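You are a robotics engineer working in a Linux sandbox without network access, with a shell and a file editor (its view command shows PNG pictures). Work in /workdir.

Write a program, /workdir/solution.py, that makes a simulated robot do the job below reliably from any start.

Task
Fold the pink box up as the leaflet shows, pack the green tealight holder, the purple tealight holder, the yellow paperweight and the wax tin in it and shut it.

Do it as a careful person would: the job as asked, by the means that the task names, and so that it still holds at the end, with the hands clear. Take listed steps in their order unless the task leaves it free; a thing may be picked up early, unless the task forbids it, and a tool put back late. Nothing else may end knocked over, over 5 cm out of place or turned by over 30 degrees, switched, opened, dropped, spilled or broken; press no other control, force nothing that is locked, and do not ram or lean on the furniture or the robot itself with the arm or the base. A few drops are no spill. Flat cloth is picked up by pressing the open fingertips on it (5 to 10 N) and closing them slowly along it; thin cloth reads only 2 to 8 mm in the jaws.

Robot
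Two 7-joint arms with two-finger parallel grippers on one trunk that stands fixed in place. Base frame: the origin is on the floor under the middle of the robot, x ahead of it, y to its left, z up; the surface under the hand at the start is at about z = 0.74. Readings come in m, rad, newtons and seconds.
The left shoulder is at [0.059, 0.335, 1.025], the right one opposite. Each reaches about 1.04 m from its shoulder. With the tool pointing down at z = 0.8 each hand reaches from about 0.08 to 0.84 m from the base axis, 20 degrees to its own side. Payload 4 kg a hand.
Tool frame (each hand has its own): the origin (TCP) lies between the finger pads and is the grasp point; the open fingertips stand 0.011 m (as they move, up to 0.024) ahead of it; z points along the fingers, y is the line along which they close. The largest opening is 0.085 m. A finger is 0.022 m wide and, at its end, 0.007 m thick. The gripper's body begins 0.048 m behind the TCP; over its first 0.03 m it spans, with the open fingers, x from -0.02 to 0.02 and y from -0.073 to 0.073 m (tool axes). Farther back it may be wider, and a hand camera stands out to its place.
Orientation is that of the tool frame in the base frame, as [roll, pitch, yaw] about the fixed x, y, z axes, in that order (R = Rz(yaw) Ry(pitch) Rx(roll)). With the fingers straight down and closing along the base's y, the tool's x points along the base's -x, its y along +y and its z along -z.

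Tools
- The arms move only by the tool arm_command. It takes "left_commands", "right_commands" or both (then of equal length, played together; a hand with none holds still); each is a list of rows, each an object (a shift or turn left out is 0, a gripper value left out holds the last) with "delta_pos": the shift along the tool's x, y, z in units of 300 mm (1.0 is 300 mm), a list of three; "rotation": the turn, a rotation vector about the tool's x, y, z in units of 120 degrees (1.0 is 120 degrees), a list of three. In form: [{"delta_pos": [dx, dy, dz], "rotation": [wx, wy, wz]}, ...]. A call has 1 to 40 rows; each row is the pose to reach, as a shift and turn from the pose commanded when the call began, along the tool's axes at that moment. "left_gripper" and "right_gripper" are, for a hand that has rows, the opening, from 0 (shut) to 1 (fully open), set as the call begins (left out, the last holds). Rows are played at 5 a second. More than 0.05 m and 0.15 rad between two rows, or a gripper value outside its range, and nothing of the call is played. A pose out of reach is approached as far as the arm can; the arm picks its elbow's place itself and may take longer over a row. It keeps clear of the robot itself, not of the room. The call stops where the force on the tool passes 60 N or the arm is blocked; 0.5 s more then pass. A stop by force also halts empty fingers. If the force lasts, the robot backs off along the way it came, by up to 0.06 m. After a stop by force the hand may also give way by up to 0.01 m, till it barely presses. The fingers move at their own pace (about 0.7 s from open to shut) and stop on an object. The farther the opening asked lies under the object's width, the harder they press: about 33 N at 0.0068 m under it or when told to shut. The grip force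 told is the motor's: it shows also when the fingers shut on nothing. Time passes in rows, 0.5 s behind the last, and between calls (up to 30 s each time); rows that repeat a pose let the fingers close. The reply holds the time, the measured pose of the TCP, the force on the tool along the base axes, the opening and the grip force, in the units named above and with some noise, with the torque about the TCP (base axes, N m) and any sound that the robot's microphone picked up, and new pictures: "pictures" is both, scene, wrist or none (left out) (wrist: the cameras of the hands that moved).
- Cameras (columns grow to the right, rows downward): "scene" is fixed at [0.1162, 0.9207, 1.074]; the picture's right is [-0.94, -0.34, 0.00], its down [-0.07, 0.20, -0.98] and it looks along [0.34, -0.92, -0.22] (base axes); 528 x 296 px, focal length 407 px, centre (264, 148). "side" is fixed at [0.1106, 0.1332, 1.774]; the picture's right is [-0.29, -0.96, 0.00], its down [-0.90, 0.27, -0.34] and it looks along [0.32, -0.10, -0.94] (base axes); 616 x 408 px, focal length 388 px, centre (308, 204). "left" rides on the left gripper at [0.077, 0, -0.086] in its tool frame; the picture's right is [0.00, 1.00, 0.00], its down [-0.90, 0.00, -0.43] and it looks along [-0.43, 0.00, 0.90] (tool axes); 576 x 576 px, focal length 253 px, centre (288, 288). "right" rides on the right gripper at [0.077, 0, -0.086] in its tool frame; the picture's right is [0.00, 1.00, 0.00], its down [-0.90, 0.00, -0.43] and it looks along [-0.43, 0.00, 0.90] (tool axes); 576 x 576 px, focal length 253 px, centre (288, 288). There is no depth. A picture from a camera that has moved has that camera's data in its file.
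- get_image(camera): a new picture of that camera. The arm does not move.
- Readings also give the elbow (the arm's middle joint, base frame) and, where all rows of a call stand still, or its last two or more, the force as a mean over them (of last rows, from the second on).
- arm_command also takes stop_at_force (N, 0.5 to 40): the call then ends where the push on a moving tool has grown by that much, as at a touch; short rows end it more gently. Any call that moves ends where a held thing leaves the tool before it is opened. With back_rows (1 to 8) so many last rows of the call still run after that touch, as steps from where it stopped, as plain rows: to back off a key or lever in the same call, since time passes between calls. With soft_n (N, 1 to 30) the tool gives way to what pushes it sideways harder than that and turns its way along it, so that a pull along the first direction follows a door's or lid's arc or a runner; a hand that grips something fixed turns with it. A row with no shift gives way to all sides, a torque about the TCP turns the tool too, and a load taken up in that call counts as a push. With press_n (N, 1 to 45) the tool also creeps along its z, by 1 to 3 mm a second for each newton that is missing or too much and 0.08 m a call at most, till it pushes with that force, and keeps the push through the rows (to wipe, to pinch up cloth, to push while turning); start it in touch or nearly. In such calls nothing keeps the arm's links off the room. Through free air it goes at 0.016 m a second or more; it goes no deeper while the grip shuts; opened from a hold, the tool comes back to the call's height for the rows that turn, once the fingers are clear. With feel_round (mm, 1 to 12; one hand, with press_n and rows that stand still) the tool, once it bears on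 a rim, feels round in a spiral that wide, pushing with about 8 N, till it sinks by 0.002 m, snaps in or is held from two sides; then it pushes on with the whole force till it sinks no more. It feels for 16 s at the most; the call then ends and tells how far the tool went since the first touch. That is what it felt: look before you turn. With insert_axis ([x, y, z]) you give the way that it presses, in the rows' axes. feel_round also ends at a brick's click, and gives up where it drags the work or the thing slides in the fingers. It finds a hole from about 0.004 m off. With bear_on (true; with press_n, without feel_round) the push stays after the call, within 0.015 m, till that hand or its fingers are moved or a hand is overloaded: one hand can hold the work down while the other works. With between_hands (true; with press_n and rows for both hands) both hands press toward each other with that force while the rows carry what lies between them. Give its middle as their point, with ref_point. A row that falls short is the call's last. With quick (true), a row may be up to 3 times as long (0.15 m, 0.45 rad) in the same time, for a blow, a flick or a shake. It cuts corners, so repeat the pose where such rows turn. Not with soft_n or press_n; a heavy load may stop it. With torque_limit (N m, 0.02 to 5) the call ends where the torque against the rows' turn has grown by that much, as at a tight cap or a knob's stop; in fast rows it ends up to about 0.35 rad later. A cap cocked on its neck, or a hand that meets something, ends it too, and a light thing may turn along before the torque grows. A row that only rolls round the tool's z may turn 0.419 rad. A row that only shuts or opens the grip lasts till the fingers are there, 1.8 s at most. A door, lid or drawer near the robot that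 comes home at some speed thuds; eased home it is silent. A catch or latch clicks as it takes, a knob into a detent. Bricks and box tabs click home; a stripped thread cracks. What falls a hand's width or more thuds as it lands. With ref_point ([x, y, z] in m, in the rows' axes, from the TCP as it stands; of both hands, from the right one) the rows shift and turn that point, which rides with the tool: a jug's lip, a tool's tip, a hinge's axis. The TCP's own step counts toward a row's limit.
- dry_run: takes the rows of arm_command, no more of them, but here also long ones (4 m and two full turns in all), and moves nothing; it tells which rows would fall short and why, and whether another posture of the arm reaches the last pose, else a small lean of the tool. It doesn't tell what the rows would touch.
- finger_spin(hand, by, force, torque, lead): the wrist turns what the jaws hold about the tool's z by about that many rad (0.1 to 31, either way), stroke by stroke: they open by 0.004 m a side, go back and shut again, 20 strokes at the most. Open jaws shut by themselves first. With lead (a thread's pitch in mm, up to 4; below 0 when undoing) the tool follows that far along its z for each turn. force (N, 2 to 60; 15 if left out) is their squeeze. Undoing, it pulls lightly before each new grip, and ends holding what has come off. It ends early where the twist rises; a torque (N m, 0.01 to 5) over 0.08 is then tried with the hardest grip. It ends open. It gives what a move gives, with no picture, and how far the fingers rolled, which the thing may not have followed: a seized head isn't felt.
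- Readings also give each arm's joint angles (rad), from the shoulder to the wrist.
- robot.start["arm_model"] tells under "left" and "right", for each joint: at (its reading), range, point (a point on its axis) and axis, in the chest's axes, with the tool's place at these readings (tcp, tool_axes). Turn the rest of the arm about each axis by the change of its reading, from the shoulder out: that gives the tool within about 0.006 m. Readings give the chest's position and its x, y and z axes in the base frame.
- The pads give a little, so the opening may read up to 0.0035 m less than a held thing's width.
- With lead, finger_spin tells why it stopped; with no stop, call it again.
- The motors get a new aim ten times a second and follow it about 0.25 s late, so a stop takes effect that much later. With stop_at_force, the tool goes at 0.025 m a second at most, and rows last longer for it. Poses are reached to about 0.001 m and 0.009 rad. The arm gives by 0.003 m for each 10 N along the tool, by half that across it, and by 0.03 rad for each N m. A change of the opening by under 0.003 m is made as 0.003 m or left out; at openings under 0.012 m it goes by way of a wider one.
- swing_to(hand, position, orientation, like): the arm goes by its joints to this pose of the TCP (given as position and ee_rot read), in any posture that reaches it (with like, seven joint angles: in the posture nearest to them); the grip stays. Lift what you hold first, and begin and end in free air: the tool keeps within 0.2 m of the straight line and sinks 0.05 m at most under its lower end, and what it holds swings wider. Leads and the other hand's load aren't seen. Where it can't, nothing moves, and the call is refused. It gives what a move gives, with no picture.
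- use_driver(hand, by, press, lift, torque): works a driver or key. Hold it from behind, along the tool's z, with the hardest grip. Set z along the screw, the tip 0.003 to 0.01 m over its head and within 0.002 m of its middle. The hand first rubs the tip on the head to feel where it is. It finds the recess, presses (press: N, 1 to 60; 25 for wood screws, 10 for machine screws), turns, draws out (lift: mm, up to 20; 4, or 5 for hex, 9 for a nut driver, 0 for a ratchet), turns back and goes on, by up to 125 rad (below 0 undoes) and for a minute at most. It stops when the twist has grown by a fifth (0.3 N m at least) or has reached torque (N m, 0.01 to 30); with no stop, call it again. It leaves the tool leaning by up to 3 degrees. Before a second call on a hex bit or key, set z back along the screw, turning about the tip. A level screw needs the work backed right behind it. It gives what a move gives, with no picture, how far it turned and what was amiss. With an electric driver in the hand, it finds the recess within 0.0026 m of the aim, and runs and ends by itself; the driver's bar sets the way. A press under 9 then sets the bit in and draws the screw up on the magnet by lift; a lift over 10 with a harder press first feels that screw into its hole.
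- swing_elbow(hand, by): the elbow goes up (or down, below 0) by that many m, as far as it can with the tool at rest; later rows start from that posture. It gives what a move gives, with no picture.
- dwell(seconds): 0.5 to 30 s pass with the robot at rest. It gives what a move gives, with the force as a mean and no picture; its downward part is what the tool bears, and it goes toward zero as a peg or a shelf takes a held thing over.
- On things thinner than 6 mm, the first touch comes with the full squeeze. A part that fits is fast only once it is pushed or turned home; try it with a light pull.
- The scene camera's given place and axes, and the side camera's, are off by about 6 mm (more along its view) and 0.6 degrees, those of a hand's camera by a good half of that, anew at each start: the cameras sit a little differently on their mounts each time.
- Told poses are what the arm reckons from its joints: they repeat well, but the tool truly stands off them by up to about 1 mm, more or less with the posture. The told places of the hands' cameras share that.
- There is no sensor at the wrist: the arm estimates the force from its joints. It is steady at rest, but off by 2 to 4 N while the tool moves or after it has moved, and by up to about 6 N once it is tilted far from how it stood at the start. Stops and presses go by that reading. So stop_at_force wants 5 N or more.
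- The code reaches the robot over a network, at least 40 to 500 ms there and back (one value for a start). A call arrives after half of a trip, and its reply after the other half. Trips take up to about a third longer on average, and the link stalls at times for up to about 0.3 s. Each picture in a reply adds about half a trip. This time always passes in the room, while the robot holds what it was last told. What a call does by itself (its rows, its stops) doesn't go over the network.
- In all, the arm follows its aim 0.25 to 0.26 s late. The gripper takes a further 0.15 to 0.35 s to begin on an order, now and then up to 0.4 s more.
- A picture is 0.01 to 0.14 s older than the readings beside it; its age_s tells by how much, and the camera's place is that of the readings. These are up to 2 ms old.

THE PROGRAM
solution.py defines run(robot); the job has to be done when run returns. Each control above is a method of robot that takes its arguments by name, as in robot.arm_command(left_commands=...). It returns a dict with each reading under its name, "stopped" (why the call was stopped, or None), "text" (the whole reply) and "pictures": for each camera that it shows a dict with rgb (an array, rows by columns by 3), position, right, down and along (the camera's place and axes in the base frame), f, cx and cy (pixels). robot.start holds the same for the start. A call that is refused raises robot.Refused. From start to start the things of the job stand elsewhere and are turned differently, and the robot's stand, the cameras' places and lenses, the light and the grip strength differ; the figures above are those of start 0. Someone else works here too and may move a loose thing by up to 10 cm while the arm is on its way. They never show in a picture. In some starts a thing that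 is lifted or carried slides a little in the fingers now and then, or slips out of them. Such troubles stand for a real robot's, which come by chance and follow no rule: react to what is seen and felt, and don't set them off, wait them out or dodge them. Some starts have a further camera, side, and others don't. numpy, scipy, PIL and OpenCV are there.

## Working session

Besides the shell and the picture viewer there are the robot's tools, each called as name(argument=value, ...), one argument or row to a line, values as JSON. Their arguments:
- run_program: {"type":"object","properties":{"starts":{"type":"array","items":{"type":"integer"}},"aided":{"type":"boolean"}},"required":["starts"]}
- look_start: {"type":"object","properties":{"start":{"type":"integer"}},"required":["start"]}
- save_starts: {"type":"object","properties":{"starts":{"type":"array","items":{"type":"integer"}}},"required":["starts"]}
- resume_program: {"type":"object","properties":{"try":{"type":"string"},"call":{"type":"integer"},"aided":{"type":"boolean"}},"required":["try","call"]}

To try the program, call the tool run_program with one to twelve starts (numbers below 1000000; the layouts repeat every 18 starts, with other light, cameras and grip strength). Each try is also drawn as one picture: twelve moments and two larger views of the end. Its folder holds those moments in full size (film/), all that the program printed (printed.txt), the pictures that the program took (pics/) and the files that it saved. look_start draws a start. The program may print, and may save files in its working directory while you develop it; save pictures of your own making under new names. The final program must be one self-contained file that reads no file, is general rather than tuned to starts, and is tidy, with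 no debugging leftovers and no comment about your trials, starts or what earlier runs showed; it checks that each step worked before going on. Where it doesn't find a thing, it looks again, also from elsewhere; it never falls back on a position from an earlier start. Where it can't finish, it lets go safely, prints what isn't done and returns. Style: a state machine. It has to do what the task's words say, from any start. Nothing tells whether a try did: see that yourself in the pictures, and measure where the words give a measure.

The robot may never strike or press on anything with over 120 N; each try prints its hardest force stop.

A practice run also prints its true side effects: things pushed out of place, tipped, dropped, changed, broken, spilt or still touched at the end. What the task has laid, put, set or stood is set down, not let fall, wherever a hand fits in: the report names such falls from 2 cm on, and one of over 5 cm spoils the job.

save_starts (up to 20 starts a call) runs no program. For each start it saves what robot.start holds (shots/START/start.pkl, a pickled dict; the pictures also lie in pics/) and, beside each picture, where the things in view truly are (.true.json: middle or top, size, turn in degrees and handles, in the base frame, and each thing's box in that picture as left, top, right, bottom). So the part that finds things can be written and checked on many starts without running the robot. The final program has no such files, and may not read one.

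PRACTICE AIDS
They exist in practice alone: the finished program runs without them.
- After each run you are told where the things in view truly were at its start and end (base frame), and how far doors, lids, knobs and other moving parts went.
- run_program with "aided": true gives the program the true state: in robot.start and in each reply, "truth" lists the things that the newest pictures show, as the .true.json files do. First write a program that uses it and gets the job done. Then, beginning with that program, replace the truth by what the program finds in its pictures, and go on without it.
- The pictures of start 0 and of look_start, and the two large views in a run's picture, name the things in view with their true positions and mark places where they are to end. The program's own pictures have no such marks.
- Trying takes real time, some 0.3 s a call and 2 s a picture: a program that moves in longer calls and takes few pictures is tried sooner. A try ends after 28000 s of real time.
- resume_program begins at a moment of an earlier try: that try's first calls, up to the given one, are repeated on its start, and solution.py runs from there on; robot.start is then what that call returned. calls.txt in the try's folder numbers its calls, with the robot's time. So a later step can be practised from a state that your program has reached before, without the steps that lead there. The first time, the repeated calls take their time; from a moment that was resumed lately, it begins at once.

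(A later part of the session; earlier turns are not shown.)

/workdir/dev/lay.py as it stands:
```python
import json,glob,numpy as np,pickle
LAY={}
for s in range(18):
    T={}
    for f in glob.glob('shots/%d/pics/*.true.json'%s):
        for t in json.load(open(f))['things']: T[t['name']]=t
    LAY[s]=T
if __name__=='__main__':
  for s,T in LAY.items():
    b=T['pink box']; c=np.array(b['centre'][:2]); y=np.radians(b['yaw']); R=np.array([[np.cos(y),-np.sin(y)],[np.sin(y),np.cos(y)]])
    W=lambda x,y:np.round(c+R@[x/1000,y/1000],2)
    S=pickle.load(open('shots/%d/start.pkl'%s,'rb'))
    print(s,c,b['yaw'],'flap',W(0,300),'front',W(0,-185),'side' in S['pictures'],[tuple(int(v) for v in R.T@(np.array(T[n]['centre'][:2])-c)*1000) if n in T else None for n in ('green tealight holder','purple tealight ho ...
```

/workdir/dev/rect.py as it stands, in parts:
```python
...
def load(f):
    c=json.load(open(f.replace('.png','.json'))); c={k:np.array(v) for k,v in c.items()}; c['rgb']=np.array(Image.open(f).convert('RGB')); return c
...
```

```bash
cd /workdir && cat dev/fit0.py dev/fit1.py dev/rect.py dev/m.py; cat dev/e2.py dev/e3.py; ls runs/027_start7 runs/027_start7/pics | head -40
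```

```text
import numpy as np, cv2, sys, glob, json
sys.path.insert(0,'dev')
from rect import load
from scipy.spatial.transform import Rotation as Rot
from scipy.optimize import least_squares
from scipy.ndimage import map_coordinates
from PIL import Image, ImageDraw
np.set_printoptions(precision=2,suppress=True,linewidth=200)
def pink(rgb):
    f=rgb.astype(np.float32); return (f[...,0]+f[...,2]-2*f[...,1])
def cam(c,m):
    R=np.column_stack([c['right'],c['down'],c['along']]); return c['position']+R@m[:3]/1000, R@Rot.from_rotvec(np.radians(m[3:])).as_matrix()
def proj(c,m,b,P):
    a=np.radians(b[2]); W=np.stack([b[0]+P[:,0]*np.cos(a)-P[:,1]*np.sin(a),b[1]+P[:,0]*np.sin(a)+P[:,1]*np.cos(a),740+P[:,2]],1)/1000
    p,R=cam(c,m); Q=(W-p)@R; return np.stack([c['cx']-.5+c['f']*Q[:,0]/Q[:,2],c['cy']-.5+c['f']*Q[:,1]/Q[:,2]],1)
def samples(segs):
    P=[];N=[];I=[]
    for k,(a,b) in enumerate(segs):
        for sg in (1,-1):
            A,Bb=np.array(a)*[sg,1],np.array(b)*[sg,1]; L=np.linalg.norm(Bb-A); d=(Bb-A)/L; n=np.array([d[1],-d[0]])*sg
            for t in np.arange(3,L-2.9,3): P.append([*(A+t*d),3]); N.append([*n,0]); I.append((k,t/L))
    return np.array(P),np.array(N),np.array(I)
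def edges(c,m,b,P,N,w):
    u=proj(c,m,b,P); d=proj(c,m,b,P+N)-u; T=np.stack([N[:,1],-N[:,0],N[:,2]],1); t=proj(c,m,b,P+T)-u
    n=np.stack([t[:,1],-t[:,0]],1); n/=np.linalg.norm(n,axis=1)[:,None]; n*=np.sign((n*d).sum(1))[:,None]
    s=np.arange(-w-3,w+3.01,.5); S=u[:,None]+s[None,:,None]*n[:,None]
    v=map_coordinates(c['pk'],[S[...,1],S[...,0]],order=1,cval=np.nan); br=map_coordinates(c['rgb'][...,0].astype('f'),[S[...,1],S[...,0]],order=1)
    g=v[:,:-4]-v[:,4:]; g=np.nan_to_num(g,nan=-99); i=g[:,4:-4].argmax(1)+4; r=np.arange(len(u))
    hi=v[r,i-3]; lo=v[r,np.minimum(i+7,len(s)-1)]
    ww=np.clip(np.stack([g[r,i+k] for k in range(-3,4)],1)-.3*g[r,i][:,None],0,None); off=s[i+2]+.5*(ww*np.arange(-3,4)).sum(1)/(ww.sum(1)+1e-9)
    ok=(hi-lo>35)&(br[r,np.minimum(i+8,len(s)-1)]>110)&(hi>45)
    return u+off[:,None]*n,n,ok,(n*d).sum(1)
def fit(cs,b,segs):
    P,N,I=samples(segs); x=np.r_[b,np.zeros(12)]
    for w in (8,4,2,2):
        E=[edges(c,x[3+6*c['h']:9+6*c['h']],x[:3],P,N,w) for c in cs]
        def res(x,mm=False):
            out=[((e[0]-proj(c,x[3+6*c['h']:9+6*c['h']],x[:3],P))*e[1]).sum(1)[e[2]]/(e[3][e[2]] if mm else 1) for c,e in zip(cs,E)]
            return np.concatenate(out+[x[3:]/np.tile([3.5]*3+[.35]*3,2)])
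        x=least_squares(res,x,loss='soft_l1',f_scale=.5).x
    r=res(x,True)[:-12]; J=np.concatenate([I[e[2]] for e in E])
    return x,r,J
if __name__=='__main__':
    segs=[((0,-174),(33,-174)),((35,-177),(64,-177)),((66,-174),(81,-174)),((81,-174),(83,-127.5)),((88.5,-126.7),(124.2,-126.7)),((124.2,-126.7),(134.2,-106.7)),((134.2,-106.7),(134.2,-68)),((135.8,-68),(135.8,68)),((134.2,68),(134.2,103)),((134.2,103),(124.2,123.2)),((124.2,123.2),(100,123.2)),((100,135),(110,150)),((110,150),(122,175)),((122,180),(122,230)),((122,234),(82,246)),((75,253.6),(65,293.6)),((65,293.6),(0,293.6))]
    ims=[]
    for run,b in (('020_start7',(427,36,-103)),('020_start3',(441,16,-95))):
        cs=[]
        for f in sorted(glob.glob('runs/%s/pics/*.png'%run)):
            if '000_' in f: continue
            c=load(f); c['h']=int('right' in f); c['pk']=cv2.GaussianBlur(pink(c['rgb']),(0,0),.6); cs.append(c)
        x,r,J=fit(cs,b,segs); print(x,len(r),np.median(abs(r)))
        for k in range(len(segs)):
            m=J[:,0]==k; print(k,segs[k],m.sum(),np.polyval(np.polyfit(J[m,1],r[m],1),[0,1]) if m.sum()>5 else '')
        S=4; X,Y=np.meshgrid(np.arange(0,150,1/S),np.arange(310,100,-1/S)); X2,Y2=np.meshgrid(np.arange(0,150,1/S),np.arange(20,-190,-1/S))
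        for c,(X,Y) in ((cs[3],(X,Y)),(cs[0],(X2,Y2))):
            u=proj(c,x[3:9],x[:3],np.stack([X.ravel(),Y.ravel(),0*X.ravel()+3],1)).astype('f').reshape(*X.shape,2); ims.append(cv2.remap(c['rgb'],u[...,0],u[...,1],cv2.INTER_CUBIC))
        break
    im=Image.fromarray(np.hstack(ims)); d=ImageDraw.Draw(im)
    for k,y1 in enumerate((310,20)):
        for xx in range(0,150,10):
            for yy in range(0,210,10): d.point([(k*600+xx*4,yy*4),(k*600+xx*4+1,yy*4)],fill=(0,0,0))
            d.text((k*600+xx*4,0),str(xx),fill=(0,0,0))
        for yy in range(10,210,10): d.text((k*600,yy*4-5),str(y1-yy),fill=(0,0,0))
    im.save('dev/a.png')
from fit0 import *
import fit0
segs=[((0,-174),(30,-174)),((35,-177),(62,-177)),((66,-174),(81,-174)),((80.6,-174),(83.5,-127.5)),((90,-127.9),(123.5,-127.9)),((123.6,-127.9),(133.6,-107.5)),((133.6,-106.7),(133.6,-68)),((135.3,-68),(135.3,68)),((133.6,68),(133.6,103)),((133.6,104),(123.6,124.8)),((123.6,124.8),(104,124.8)),((100,135.5),(111,149)),((111,149),(123,174)),((122.8,176),(122.8,230)),((122.8,231.5),(84,246.2)),((76.8,253.6),(65.4,293.9)),((65,293.9),(0,293.9))]
P,N,I=samples(segs)
def pr(c,m,b,P,ex):
    u=proj(c,m,b,P); r=(u-287.5)/c['f']; return 287.5+c['f']*r*(1+ex[0]/100+ex[1]/100*(r*r).sum(1))[:,None]+ex[2:4]
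for run,b in (('020_start7',(427,36,-103)),('020_start3',(441,16,-95))):
    cs=[]
    for f in sorted(glob.glob('runs/%s/pics/*.png'%run)):
        if '000_' in f: continue
        c=load(f); c['h']=int('right' in f); c['pk']=cv2.GaussianBlur(pink(c['rgb']),(0,0),.6); cs.append(c)
    x,r,J=fit(cs,b,segs); print(run,x,np.median(abs(r)))
    E=[edges(c,x[3+6*c['h']:9+6*c['h']],x[:3],P,N,4) for c in cs]
    for name,use,pv in (('base',[0,0,0,0],0),('f',[1,0,0,0],0),('f+k',[1,1,0,0],0),('f+k+c',[1,1,1,1],0),('view',[0,0,0,0],1),('f+k+view',[1,1,0,0],1)):
        def res(y):
            out=[]
            for i,(c,e) in enumerate(zip(cs,E)):
                h=c['h']; m=y[3+6*h:9+6*h]+pv*y[23+6*i:29+6*i]
                out.append(((e[0]-pr(c,m,y[:3],P,y[15+4*h:19+4*h]*use))*e[1]).sum(1)[e[2]])
            return np.concatenate(out+[y[3:15]/np.tile([3.5]*3+[.35]*3,2),y[15:23]/5,y[23:]/np.tile([.7]*3+[.1]*3,len(cs))])
        s=least_squares(res,np.r_[x,np.zeros(8+6*len(cs))],loss='soft_l1',f_scale=.5); y=s.x
        print(' ',name,'%.3f'%np.median(abs(s.fun[:-20-6*len(cs)])),y[:23])
    print(y[23:].reshape(-1,6))
print(json.load(open(f.replace('.png','.json'))))
import numpy as np, json, cv2, sys
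from PIL import Image, ImageDraw
def load(f):
    c=json.load(open(f.replace('.png','.json'))); c={k:np.array(v) for k,v in c.items()}; c['rgb']=np.array(Image.open(f).convert('RGB')); return c
def rectify(c,cx,cy,yaw,x0,x1,y0,y1,s,z=0.743):
    X,Y=np.meshgrid(np.arange(x0,x1,1/s),np.arange(y1,y0,-1/s)); a=np.radians(yaw)
    P=np.stack([cx+(X*np.cos(a)-Y*np.sin(a))/1000,cy+(X*np.sin(a)+Y*np.cos(a))/1000,X*0+z],-1)-c['position']
    d=P@c['along']; u=c['cx']-0.5+c['f']*(P@c['right'])/d; v=c['cy']-0.5+c['f']*(P@c['down'])/d
    return cv2.remap(c['rgb'],u.astype('f'),v.astype('f'),cv2.INTER_CUBIC)
if __name__=='__main__':
    ims=[]
    for f,y0,y1 in (('runs/003_start17/pics/004_right.png',-190,-40),('runs/003_start17/pics/002_right.png',40,190)):
        im=Image.fromarray(rectify(load(f),0.443,-0.035,-88.2,-150,150,y0,y1,5)); d=ImageDraw.Draw(im)
        for x in range(-150,151,10): d.line([( (x+150)*5,0),((x+150)*5,12 if x%50 else 30)],fill=(0,0,0))
        for y in range(y0,y1+1,10): d.line([(0,(y1-y)*5),(15,(y1-y)*5)],fill=(0,0,0)); d.text((18,(y1-y)*5-5),str(y),fill=(0,0,0))
        ims.append(np.array(im))
    Image.fromarray(np.vstack(ims[::-1])).save('dev/a.png')
import sys
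from PIL import Image
# usage: m.py out cols scale files[:x0,y0,x1,y1]
out,cols,sc=sys.argv[1],int(sys.argv[2]),float(sys.argv[3])
ims=[]
for f in sys.argv[4:]:
    c=None
    if ':' in f: f,c=f.split(':'); c=tuple(map(int,c.split(',')))
    im=Image.open(f).convert('RGB')
    if c: im=im.crop(c)
    ims.append(im.resize((int(im.width*sc),int(im.height*sc)),Image.LANCZOS))
w=max(i.width for i in ims); h=max(i.height for i in ims)
W=Image.new('RGB',(w*cols,h*((len(ims)+cols-1)//cols)))
for k,i in enumerate(ims): W.paste(i,((k%cols)*w,(k//cols)*h))
W.save(out)
def run(robot):
    g=Rig(robot); B=box_from_truth(robot.start)
    H=lambda p: tipT(B,p,lean(30,0),az(-90))
    W=lambda p,l=0: tipT(B,p,lean(l,180),az(0))
    def L(tag=''): print(tag,btip(g,B,'left'),np.round(B[:3,:3].T@g.last['left_force'],1),end=' ')
    def A(tag=''): a=angles(g.pic('side')).get('left side'); print(tag,a); return a
    g.go(left=W([-152,0,60]),right=H([30,0,60]),gl=0,gr=0)
    g.go(left=W([-152,0,8]),right=H([30,0,14]))
    r=g.go(left=W([-152,0,-5]),stop_at_force=5); z0=btip(g,B,'left')[2]
    r=g.go(right=H([30,0,-5]),stop_at_force=8); z1=btip(g,B,'right')[2]
    g.go(left=W([-152,0,z0+0.5]),right=H([30,0,z1-10]),hold=2)
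    def arc(a): d=8-a/20; return [-86.6-(49-d)*np.cos(np.radians(a))-11,0,z0-0.8+(49-d*0.7)*np.sin(np.radians(a))]
    g.go(left=W(arc(0)),step=0.002,hold=1); L(); print()
    for a0,a1 in ((0,8),(8,16),(16,24),(24,35),(35,50)):
        g.go(left=[W(arc(a)) for a in np.linspace(a0,a1,9)[1:]],hold=1); L(); A(a1)
    g.go(left=W([-135,0,50])); a=A('released')
    if a<3: return
    g.go(left=[W([-152,0,50]),W([-152,0,4])])
    for xx,zz in ((-108,25),(-98,30),(-85,30),(-75,28),(-65,22)):
        g.go(left=[W([-140,0,4 if zz<15 else 15]),W([xx,0,zz])],step=0.008,hold=1); L(); A('pushed')
        g.go(left=W([-150,0,15]),step=0.01); A('released')
    robot.dwell(seconds=20); A('later'); g.pic('scene')
def run(robot):
    g=Rig(robot); B=box_from_truth(robot.start)
    def probe(x,y,l,a,op=0.0,tag=''):
        W=lambda z: tipT(B,[x,y,z],lean(l,a),az(-90),op)
        z0=16 if l else 8
        g.go(left=W(z0),gl=op/0.085); f0=g.last['left_force'][2]
        g.go(left=W(-8),stop_at_force=5); z1=btip(g,B,'left')[2]
        g.go(left=W(z1-1.5),hold=2); z2=btip(g,B,'left')[2]; f2=g.last['left_force'][2]-f0
        g.go(left=W(z1-4),hold=2); z3=btip(g,B,'left')[2]; f3=g.last['left_force'][2]-f0
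        print(tag,'lean',l,'az',a,'z',z1,z2,z3,'F %.1f %.1f'%(f2,f3),'o',g.last['left_opening'])
        g.go(left=W(20))
    g.go(left=tipT(B,[-170,-60,60],lean(0,0),az(-90)),gl=0,right=pose([0.45,-0.35,1.05],g.cmd['right'][:3,:3]))
    probe(-40,-20,0,0,tag='card'); probe(-110,-20,0,0,tag='side'); probe(-170,-60,0,0,tag='table')
    for l in (8,15,25,35,50): probe(-170,-60,l,180,tag='y')
    for l in (8,15,25,35,50): probe(-170,-60,l,-90,tag='x')
    W=tipT(B,[-170,-60,100],lean(0,0),az(-90))
    g.go(left=W,pictures='wrist')
    def cam_pose(c,look,down):
        z=np.array(look,float); z/=np.linalg.norm(z)
        d=np.array(down,float); d-=z*(d@z); d/=np.linalg.norm(d)
        Cw=np.column_stack([np.cross(d,z),d,z])
        Ct=np.column_stack([[0,1,0],[-0.9018,0,-0.4322],[-0.4322,0,0.9018]])
        R=Cw@Ct.T
        return pose(np.array(c)-R@np.array([0.077,0,-0.086]),R)
    g.go(left=pose([0.5,0.05,1.0],frame([0,-1,0],[0,0,1])))
    g.go(right=cam_pose([0.5,-0.0,1.17],[0,0,-1],[1,0,0]),pictures='wrist'); g.show()
    g.go(left=pose([0.5,0.05,1.0],frame([0,-1,0],[-1,0,0]))); g.pic('right'); g.show()
    g.go(left=g.cmd['left'],gl=1,hold=5); g.pic('right')
    g.go(left=pose([0.5,0.05,1.0],frame([0,-1,0],[0,0,1]))); g.pic('right')
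runs/027_start7:
calls.txt
film
film.png
log.txt
pics
printed.txt
solution.py

runs/027_start7/pics:
147_side.json
147_side.png
153_side.json
153_side.png
154_side.json
154_side.png
170_side.json
170_side.png
173_side.json
173_side.png
186_side.json
186_side.png
187_left.json
187_left.png
188_scene.json
188_scene.png
```

View /workdir/start0/pics/000_side.png

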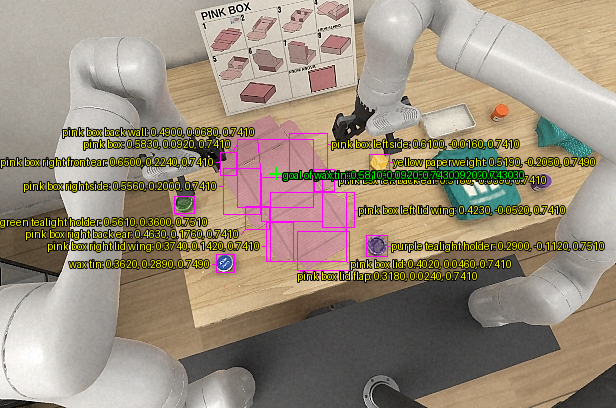

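```bash
cd /workdir && for r in 022 024 025 027 028 029; do echo "== $r"; sed -n '/^def run/,$p' runs/${r}_start7/solution.py; cat runs/${r}_start7/printed.txt | cut -c1-200 | head -24; done
```

```text
== 022
def run(robot):
    g=Rig(robot); up(g,'right'); g.sync(); B=box_from_truth(g.pic('side'))
    g.go(left=tipT(B,[-60,-170,120],lean(0,0),az(-90)),right=tipT(B,[0,20,110],lean(0,0),az(180)))
    H=lambda z:tipT(B,[0,20,z],lean(8,90),az(90)); g.go(right=H(100)); g.go(right=H(6)); g.go(right=H(-14),step=.004,hold=1)
    crimp(g,B,'left',Sec(B,(0,-124),-90,False,-0.5),49,75)
    B=box_from_truth(g.pic('side')); print(B[:2,3])
    pull(g,B,'left',-1,v=True)
    g.go(right=H(100))
    stand2(g,B,'right',1,v=True); up(g,'left',dz=0.04); live(g,'alone')
    roll2(g,B,'left','c',-90,True); ang(g,'end',('side','left'))
    up(g,'right'); ang(g,'end',('side','left'))
edge #9 l[   0.2 -182.9   -0.4] F[  0.3 -12.    5.3] r[-1.8 21.9  3.6] F[ 8.1 -4.8 29.9] 
 #10 l[  -0.8 -177.6   23.5] F[ -0.6 -11.2   0.9] r[-2.8 23.8  3.6] F[ 6.5 -1.8 28.6] 
    >  Ls=70 Rs=70 LF=87 RF=87 LB=86 RB=88 fw=5 top=9 in=8
 #11 l[  -0.4 -150.7   47.1] F[ 0.5 -4.2 -1.1] r[-3.3 24.3  3.6] F[ 6.2 -1.3 29.5] 
    >  Ls=70 Rs=70 LF=87 RF=87 LB=86 RB=88 top=51 in=16
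    > rel Ls=70 Rs=70 LF=87 RF=87 LB=86 RB=88 top=23 in=3
[0.434 0.038]
pull #15 l[-43.4 -69.   47. ] F[4.9 0.4 5.9] r[-1.1 20.7  3.6] F[ 5.4 -1.3 27.9] 
    >  Ls=90 Rs=70 LF=88 RF=87 LB=86 RB=88 top=23 in=3
stand #18 l[-46.1 -68.6  45.2] F[1.5 0.7 2.3] r[-2.2 70.3 44.9] F[ 2.5 -1.2 10.8] 
    >  Ls=92 Rs=92 LF=88 RF=87 LB=86 RB=88 top=23 in=3
    > alone Ls=92 Rs=92 LF=88 RF=87 LB=86 RB=88 top=23
[-171.7   22.1] [-0.6 -0.7]  Ls=92 LF=88 RF=87 fw=5 top=30 in=5
[-156.6   45.5] [-2.7 -0.7]  Ls=92 LF=88 RF=87 fw=9 top=40 in=9
[-127.8   66. ] [-3.5 -0.1]  Ls=92 LF=88 RF=88 fw=18 top=56 in=13
[-96.9  74.7] [-2.7  0.2]  Ls=92 LF=89 RF=89 fw=52 top=53 in=10
[-73.2  73.6] [-2.1  0.9]  Ls=92 LF=89 RF=89 fw=72 top=52 in=10
[-57.8  68.2] [-1.1  2.3]  Ls=92 LF=89 RF=89 fw=82 top=58 in=11
[-46.2  59.5] [-2.8  2.9]  Ls=92 LF=90 RF=90 fw=90 top=66 in=12
[-29.3  55.7] [-3.4  2.1]  Ls=92 LF=90 RF=90 fw=89 top=73 in=14
[-25.9  51.2] [-2.7  5.2]  Ls=92 LF=90 RF=90 fw=89 top=75 in=20
[-27.   40.8] [1.4 3.6]  Ls=92 LF=90 RF=90 fw=89 top=88 in=27
[-31.6  32.1] [2.  5.3]  Ls=92 LF=90 RF=90 fw=89 top=98 in=37
[-38.1  19.9] [5.4 5. ]  Ls=92 LF=90 RF=90 fw=89 top=98 in=60
== 024
def run(robot):
    g=Rig(robot); B=box_from_truth(g.pic('side')); print(B[:2,3])
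    g.go(right=tipT(B,[0,69.5,46.1-11],lean(6,90),az(90),0.0853),step=.004); st(g,B)
    g.go(left=tipT(B,[-40,-170,120],lean(0,0),az(-90)))
    hook(g,B,'left',v=True); ang(g)
    T=seat(g,B,'right',v=True); g.go(right=T(-66,11,25),gr=25/85,hold=2); print(snd(g)); live(g); g.sync()
    up(g,'left','right'); ang(g,'end',('side','left','right'))
[0.434 0.042]
 #2 l[-41.6 -70.3  84. ] F[ 0.   0.4 -0.2] r[-1.5 71.  40.9] F[-0.2 -2.  16.9] 
hook #6 l[-31.6 -29.6  32.4] F[0.3 1.1 4.3] r[-0.8 70.3 39.4] F[ 0.4 -1.9 15.4] 
    >  Ls=92 Rs=92 LF=90 RF=90 LB=88 RB=90 fw=90 top=94 in=36
   >>  #7 Ls=92 Rs=92 LF=90 RF=90 LB=88 RB=90 fw=90 top=95 in=36 ([0.435, 0.042, 0.741], -103.0, 0)
  STOP stopped in row 2 (right hand): the held thing left the tool; the commanded pose is now the
    > let go Ls=91 Rs=91 LF=90 RF=90 LB=86 RB=88 fw=90 top=97 in=30
down #11 l[-31.8 -28.4  33.3] F[-1.   1.2  2. ] r[ 54.8 -51.8  10.5] F[ 1.8 -0.8  1.7] 
    >  Ls=90 Rs=90 LF=90 RF=90 LB=86 RB=88 fw=90 top=97 in=29
44 49.3 10.0 [ 1.1 -1.5 -0.2]     >  Ls=90 Rs=90 LF=90 RF=90 LB=86 RB=88 fw=88 top=95 in=32
30 32.6 6.6 [ 1.5 -2.1  1.4]     >  Ls=90 Rs=90 LF=90 RF=90 LB=86 RB=88 fw=88 top=94 in=58
18 23.1 15.4 [ 3.  -2.5  0.7]     >  Ls=89 Rs=89 LF=90 RF=90 LB=86 RB=88 fw=89 top=87 in=76 bw=2
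8 18.0 17.4 [ 1.7 -1.2  1.1]     >  Ls=88 Rs=88 LF=90 RF=90 LB=86 RB=88 fw=89 top=76 in=94 bw=2
0 16.7 15.4 [ 1.9 -0.6  0.3]     >  Ls=88 Rs=88 LF=90 RF=90 LB=86 RB=88 fw=89 top=74 in=97 bw=2

    >  Ls=89 Rs=89 LF=90 RF=90 LB=86 RB=88 fw=90 top=77 in=102
   >> end #21 Ls=89 Rs=89 LF=90 RF=90 LB=86 RB=88 fw=90 top=78 in=101 ([0.434, 0.043, 0.742], -103.0, 0)
== 025
def run(robot):
    g=Rig(robot); B=box_from_truth(g.pic('side')); g.pic('right'); g.pic('left'); g.pic('scene'); print(g.last['right_opening'],g.last['right_finger_force'])
    T=lambda y,z,op: tipT(B,[55,y,z],lean(12,0),az(0),op/1000)
    g.go(right=T(-66,11,25),gr=25/85,hold=3); live(g); print(snd(g)); g.sync()
    up(g,'left'); g.go(left=tipT(B,[-150,0,130],lean(0,0),az(-90)))
    g.go(right=T(-68,11,25),gr=0,hold=4); live(g); print(snd(g),g.last['right_opening'],g.last['right_finger_force']); g.pic('right')
    g.go(right=T(-66,11,25),gr=25/85,hold=3); g.sync(); up(g,'right'); B=box_from_truth(g.pic('side'))
    H=lambda z:tipT(B,[0,-68,z],lean(0,0),az(90))
    g.go(right=H(90),gr=0); g.go(right=H(58))
    for z in (50,46,42,38): g.go(right=H(z),step=.003); print(z,btip(g,B,'right'),F(g,B,'right'),snd(g),end=''); live(g)
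    g.go(right=H(120)); ang(g,'end',('side','right')); print(g.last['text'][-300:])
0.0167 15.1
    >  Ls=88 Rs=88 LF=90 RF=90 LB=86 RB=88 fw=90 top=74 in=105

    >  Ls=89 Rs=89 LF=90 RF=90 LB=86 RB=87 fw=90 top=77 in=103
 0.0095 25.6
50 [ -0.5 -67.4  53. ] [1.5 1.3 4. ] ['heard: click, click']    >  Ls=89 Rs=89 LF=90 RF=90 LB=86 RB=87 fw=90 top=81 in=98
46 [ -0.6 -67.1  52.6] [ 3.8  0.8 13. ]     >  Ls=89 Rs=89 LF=90 RF=90 LB=86 RB=87 fw=90 top=81 in=98
42 [ -1.  -66.6  52. ] [ 5.1  0.5 17.5]     >  Ls=89 Rs=89 LF=90 RF=90 LB=86 RB=87 fw=90 top=84 in=95
38 [ -1.1 -66.3  51.6] [ 7.6 -0.8 25.4]     >  Ls=89 Rs=89 LF=91 RF=91 LB=86 RB=87 fw=90 top=88 in=91
   >> end #21 Ls=89 Rs=89 LF=90 RF=90 LB=86 RB=87 fw=89 top=89 in=90 ([0.435, 0.043, 0.742], -103.0, 0)
ght_finger_force: 19.1
right_joint angles: [1.056, 0.607, 0.255, 1.573, -0.171, 0.988, -0.977]
right_elbow: [0.1841, -0.1228, 1.369]
right joints allow a turn about the tool's z of: [2.793, -5.061]
chest position: [-0.0002, 0.0, 1.0248]
chest axes: [[1.0, 0.0, 0.0], [0.0, 1.0, 0.0], [0.0, 0.0, 1.0]]
== 027
def run(robot):
    g=Rig(robot); B=box_from_truth(g.pic('side'))
    P=lambda x,y,z,cam,l=0,laz=0: tipT(B,[x,y,z],lean(l,laz),az(cam))
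    g.go(left=P(-150,0,130,-90),right=P(0,0,120,0),gl=0,gr=0)
    g.go(right=P(0,0,8,0)); g.go(right=P(0,0,-1,0),step=.004); st(g,B,'press')
    g.go(right=P(0,-50,-1,0),step=.01); st(g,B,'drag'); up(g,'right',dz=.11)
    B=box_from_truth(g.pic('side')); ang(g,'dragged')
    z=touch(g,B,'left',lambda z:P(-15,310,z,-90) if z<0 else [P(-15,310,90,-90),P(-15,310,z,-90)],8,-5); print('z',z); g.go(left=P(-15,310,80,-90))
    H=lambda z:tipT(B,[20,150,z],lean2(15,15),az(0))
    g.go(right=H(110)); g.go(right=H(8)); g.go(right=H(-9),step=.004)
    crimp(g,B,'left',Sec(B,(-15,253.6),90,True,z-.5),40.7,105); ang(g,'flap')
    g.go(left=P(-130,230,110,-90)); up(g,'right'); B=box_from_truth(g.pic('side'))
    H=lambda z:tipT(B,[40,195,z],lean2(0,12),az(0))
    g.go(right=H(90)); g.go(right=H(8)); g.go(right=H(-9),step=.004)
    g.go(left=P(-130,203,90,-45))
    fold(g,B,'left',Sec(B,(-82.2,203),180,True,z-.5),41,170,v=True); ang(g,'Lw'); g.pic('left'); g.pic('scene')
press #4 l[-150.    -0.1  129.7] F[ 0.2  1.2 -0.2] r[ 0.1 -0.8  2.9] F[ 1.8 -0.6  6.2] 
drag #5 l[-150.    -0.1  129.6] F[0.2 0.6 0.5] r[ -1.1 -47.3   2.8] F[0.6 4.5 7.2] 
   >> dragged #8 Ls=89 Rs=89 LF=90 RF=90 LB=86 RB=87 fw=89 top=89 in=90 ([0.408, 0.051, 0.742], -103.0, 0)
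z -0.3
edge #17 l[-18.6 303.9   0.2] F[ 0.3 12.8 -0.7] r[ 18.4 148.9   5. ] F[ 7.8 -6.5 26. ] 
 #18 l[-18.7 297.9  21.3] F[-2.3  9.6  0.5] r[ 18.3 148.9   5. ] F[ 7.3 -6.3 25.6] 
    >  Ls=89 Rs=89 LB=86 RB=87 flap=32
 #19 l[-17.1 256.5  41.2] F[-3.3  2.9  6.8] r[ 18.2 148.9   5. ] F[ 7.3 -6.  25.2] 
    >  Ls=89 Rs=89 LB=86 RB=87 in=90 flap=99
    > rel Ls=89 Rs=89 LB=86 RB=87 flap=49
   >> flap #21 Ls=89 Rs=89 LB=86 RB=87 in=90 flap=49 ([0.406, 0.05, 0.742], -102.0, 0)
edge #31 l[-134.5  204.1   -0.6] F[-9.6 -0.7  2.1] r[ 39.1 194.8   4.6] F[ 8.2 -5.7 23.3] 
    >  Ls=89 Rs=89 RF=90 LB=86 RB=87 in=90 flap=49
flat #33 l[-55.8 203.3   7.7] F[-0.6 -0.1 -0.4] r[ 38.9 195.1   4.7] F[ 8.3 -5.3 23.1] 
    >  Ls=89 Rs=89 RF=90 LB=86 RB=87 in=90 flap=49
    > rest Ls=89 Rs=89 RF=90 LB=86 RB=87 in=90 flap=49
   >> Lw #35 Ls=89 Rs=89 LB=86 RB=87 in=90 flap=49 ([0.407, 0.049, 0.742], -102.0, 0)
== 028
def run(robot):
    g=Rig(robot); B=box_from_truth(g.pic('side')); w='left'; L=41
    H=lambda z:tipT(B,[40,200,z],lean2(0,12),az(0))
    g.go(right=H(8)); g.go(right=H(-11),step=.004); st(g,B)
    S=Sec(B,(-82.2,203),180,True,-.8)
    g.go(left=S.edge(48,70))
    for d,l,dz in ((8,0,0),(8,4,0),(11,0,0),(11,5,0),(14,6,0)):
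        g.go(left=[S.edge(48,8,l),S.edge(48,-.3,l)]); g.go(left=S.edge(L-d,-.8,l),step=.004); print((d,l),btip(g,B,w),F(g,B,w))
        for z in (0.5,2,3.5,5):
            g.go(left=S.edge(L-d,z,l),step=.0008); print('  ',z,btip(g,B,w),F(g,B,w),angles(g.pic('side')).get('left lid wing'))
        g.go(left=S.edge(48,8,l),step=.004)
    ang(g)
 #3 l[-122.6  202.1   70.6] F[0.3 0.2 0.1] r[ 38.  197.8   4.3] F[ 11.9 -15.   46.6] 
(8, 0) [-135.9  201.9   -0.4] [-11.   -0.8   1.3]
   0.5 [-135.8  202.    -0.4] [-12.2  -1.1   0.1] 0.1
   2 [-135.7  201.8    0.1] [-10.8   0.9  -0.9] 1.0
   3.5 [-135.7  202.2    1.8] [-10.8   1.4  -1.7] 3.1
   5 [-135.4  202.1    3.1] [-11.1   1.2  -1.7] 4.9
(8, 4) [-135.6  202.7   -0.1] [-12.2  -1.3   4.8]
   0.5 [-135.6  202.7   -0.1] [-12.1  -0.1   1.7] 1.6
   2 [-135.5  202.7   -0.1] [-12.1   0.5   0.1] 1.7
   3.5 [-135.4  202.9    0.8] [-11.9   0.8  -0.7] 2.6
   5 [-135.1  203.     2. ] [-11.4   1.1  -1.6] 4.5
(11, 0) [-135.5  202.3   -0.3] [-14.8  -0.7   2.7]
   0.5 [-135.5  202.3   -0.2] [-14.5   0.7  -0.4] 2.0
   2 [-135.5  202.4    0.1] [-14.4   1.2  -1.4] 2.5
   3.5 [-135.5  202.4    1.5] [-12.9   0.5  -1.4] 4.3
   5 [-135.4  202.5    2.9] [-11.7   2.3  -1.2] 6.7
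(11, 5) [-135.4  203.3    0. ] [-13.3  -2.3   5. ]
   0.5 [-135.3  203.4    0. ] [-13.6  -0.2   3.2] 0.5
   2 [-135.3  203.4    0.1] [-13.4   1.1  -0.1] 0.6
   3.5 [-135.1  203.4    0.5] [-13.    1.5  -0.5] 1.3
   5 [-134.9  203.6    2. ] [-12.7   0.1  -0.3] 3.1
(14, 6) [-135.2  203.1    0.3] [-16.2  -2.4   5.6]
   0.5 [-135.   203.2    0.3] [-15.3  -0.7   3.5] 1.4
   2 [-135.   203.2    0.3] [-15.2  -0.2   1.9] 1.4
== 029
def run(robot):
    g=Rig(robot); up(g,'right',dz=.03); g.sync(); B=box_from_truth(g.pic('side')); w='left'; L=41
    H=lambda z:tipT(B,[40,195,z],lean2(0,12),az(0))
    g.go(right=H(8)); g.go(right=H(-9),step=.004); st(g,B)
    S=Sec(B,(-82.2,203),180,True,-.8)
    def arc(t): d=8-t/20; c,s=cs(t); return S.edge((L-d)*c,-0.8+(L-0.7*d)*s)
    g.go(left=[S.edge(48,70),S.edge(48,8),S.edge(48,-.3)]); g.go(left=arc(0),step=.004); st(g,B)
    for t in (3,6,9,12,15,18,24,30):
        g.go(left=[arc(t-1.5),arc(t)],step=.001); A=angles(g.last); print('  ',t,btip(g,B,w),F(g,B,w),A.get('left lid wing'),things(g.last)['pink box']['centre'],things(g.last)['pink box']['yaw'])
    g.pic('left')
 #4 l[-123.   202.8   70. ] F[ 0.3 -0.8 -0.6] r[ 39.3 195.5   4.7] F[ 7.6 -7.  22.1] 
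 #6 l[-134.3  202.4   -0.1] F[-9.6  0.2  2.6] r[ 39.3 195.6   4.7] F[ 7.6 -6.8 22.2] 
   3 [-134.3  202.4   -0.1] [-8.5  2.   0.4] 0.0 [0.407, 0.049, 0.742] -102.0
   6 [-134.2  202.5    1.2] [-7.9  2.2 -1.5] 1.9 [0.407, 0.049, 0.742] -102.0
   9 [-134.   202.5    2.6] [-8.7  1.5 -1.6] 4.0 [0.407, 0.049, 0.742] -102.0
   12 [-134.   202.6    4.2] [-8.7  1.7 -2.1] 6.4 [0.407, 0.049, 0.742] -102.0
   15 [-133.8  202.5    5.8] [-9.7  1.6 -2.4] 8.3 [0.407, 0.049, 0.742] -102.0
   18 [-133.3  202.7    8.1] [-9.8  1.3 -2.5] 11.6 [0.407, 0.049, 0.742] -102.0
   24 [-126.3  202.9   13.8] [ 0.1  0.9 -0.8] 0.2 [0.407, 0.049, 0.742] -102.0
   30 [-122.2  202.1   17.5] [-0.8  0.1  0.9] 0.2 [0.407, 0.049, 0.742] -102.0
```

```bash
cd /workdir && for r in 026; do echo "== $r"; sed -n '/^def run/,$p' runs/${r}_start7/solution.py; cat runs/${r}_start7/printed.txt | cut -c1-200 | head -24; head -5 runs/${r}_start7/calls.txt | cut -c1-200; done; python3 - <<'E'
import pickle,json
S=pickle.load(open('shots/7/start.pkl','rb'))
print([k for k in S]); print(S['arm_model']['left']); print({k:v for k,v in S['pictures']['left'].items() if k!='rgb'})
import sys; sys.path.insert(0,'dev')
from lay import LAY
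for n,t in LAY[7].items():
    if 'pink box ' not in n: print(n,{k:v for k,v in t.items() if k not in('name','box')})
E
```

```text
== 026
def run(robot):
    g=Rig(robot); B=box_from_truth(g.pic('side')); h='right'
    def T(y,z,op,l=0): return tipT(B,[55,y,z],rot([1,0,0],l)@lean(12,0),az(0),op/1000)
    def say(t): print(t,round(g.last[h+'_opening']*1000,1),g.last[h+'_finger_force'],F(g,B,h),snd(g),end=''); return live(g)
    g.go(right=[T(-52,9,62),T(-60,9,30),T(-66,9,15)],gr=0,hold=4); say('shut'); g.pic('left')
    for l in (5,10,0,-5,0): g.go(right=T(-66,9,15,l),hold=1); say(l)
    for op in (8,12,16,0): g.go(right=T(-66,9,15),gr=op/85,hold=3); say(op)
  STOP stopped in row 6 (right hand): the held thing left the tool; the commanded pose is now the
shut 19.7 10.4 [2.9 1.6 4.1] ['stopped in row 6 (right hand): the held thing left the tool; the commanded pose is now the measured one']    >  Ls=88 Rs=88 LF=90 RF=90 LB=86 RB=88 fw=89 top=80 in=88
5 9.2 23.4 [ 2.7 -1.   3.6]     >  Ls=88 Rs=88 LF=90 RF=90 LB=86 RB=88 fw=90 top=72 in=108 bw=-1
10 9.2 22.8 [1.3 0.7 4.5]     >  Ls=88 Rs=88 LF=90 RF=90 LB=86 RB=88 fw=90 top=72 in=108 bw=-1
0 9.2 22.9 [-0.3 -0.7  2.1]     >  Ls=88 Rs=88 LF=90 RF=90 LB=86 RB=88 fw=90 top=72 in=108
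-5 9.9 24.0 [ 2.4 -0.5  6.4]     >  Ls=88 Rs=88 LF=90 RF=90 LB=86 RB=88 fw=90 top=74 in=106 bw=1
0 9.2 22.7 [ 2.  -0.5  0.4]     >  Ls=89 Rs=89 LF=90 RF=90 LB=86 RB=88 fw=90 top=75 in=106
8 9.5 3.4 [ 1.5 -1.4  0.4]     >  Ls=88 Rs=88 LF=90 RF=90 LB=86 RB=87 fw=90 top=76 in=104
12 11.9 0.0 [ 1.5 -1.5  0.7]     >  Ls=88 Rs=88 LF=90 RF=90 LB=86 RB=87 fw=90 top=76 in=102
16 16.0 0.0 [ 1.4 -1.2  0.4]     >  Ls=88 Rs=88 LF=90 RF=90 LB=86 RB=87 fw=90 top=76 in=102
0 9.2 25.1 [ 1.6 -1.4  0.6]     >  Ls=89 Rs=89 LF=90 RF=90 LB=86 RB=87 fw=90 top=77 in=103
1 3.2 s arm_command
2 4.5 s arm_command
3 6.0 s arm_command
4 7.0 s arm_command
5 9.3 s arm_command
['stopped', 'text', 't', 'left_position', 'left_ee_rot', 'left_force', 'left_ft_torque', 'left_opening', 'left_finger_force', 'left_joint angles', 'left_elbow', 'right_position', 'right_ee_rot', 'right_force', 'right_ft_torque', 'right_opening', 'right_finger_force', 'right_joint angles', 'right_elbow', 'chest position', 'chest axes', 'pictures', 'arm_model']
{'at': [-0.51609, 0.47927, -1.03655, 1.5495, 0.41905, 1.35507, 2.57558], 'range': [[-3.05433, 3.05433], [-2.19911, 2.19911], [-3.05433, 3.05433], [0.03491, 2.53073], [-3.05433, 3.05433], [-2.04204, 2.04204], [-3.05433, 3.05433]], 'point': [[0.06, 0.33, -0.1284], [0.0573, 0.3347, 0.0], [0.1386, 0.3881, 0.1867], [0.2203, 0.4307, 0.3759], [0.3899, 0.317, 0.3334], [0.4773, 0.2617, 0.3105], [0.477, 0.2618, 0.1431]], 'axis': [[0.0, 0.0, -1.0], [-0.4936, 0.8697, 0.0], [0.401, 0.2276, 0.8873], [0.4129, 0.8198, -0.3969], [0.8261, -0.5206, -0.2159], [0.5333, 0.846, 0.0005], [-0.0013, 0.0014, -1.0]], 'slides': [False, False, False, False, False, False, False], 'tcp': [0.4768, 0.262, 0.001], 'tool_axes': [[-1.0, -0.0035, 0.0013], [-0.0035, 1.0, 0.0014], [-0.0013, 0.0014, -1.0]]}
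{'position': array([0.3999, 0.2611, 1.1119]), 'right': array([-4.e-03,  1.e+00,  6.e-04]), 'down': array([0.9034, 0.0033, 0.4289]), 'along': array([ 0.4288,  0.0022, -0.9034]), 'f': 253.3, 'cx': 288.0, 'cy': 288.0, 'age_s': 0.133}
pink box {'centre': [0.427, 0.036, 0.741], 'size': [0.173, 0.143, 0.003], 'yaw': -103.0, 'tilt': 0, 'foot_top_z': [0.74, 0.743]}
green tealight holder {'centre': [0.514, 0.244, 0.751], 'size': [0.052, 0.052, 0.022], 'yaw': 124.0, 'tilt': 0, 'foot_top_z': [0.74, 0.762]}
purple tealight holder {'centre': [0.476, -0.268, 0.751], 'size': [0.052, 0.052, 0.022], 'yaw': -67.0, 'tilt': 0, 'foot_top_z': [0.74, 0.762]}
yellow paperweight {'centre': [0.383, -0.204, 0.749], 'size': [0.056, 0.048, 0.018], 'yaw': 157.0, 'tilt': 0, 'foot_top_z': [0.74, 0.758]}
wax tin {'centre': [0.367, 0.279, 0.749], 'size': [0.046, 0.046, 0.018], 'yaw': -1.0, 'tilt': 0, 'foot_top_z': [0.74, 0.758]}
```

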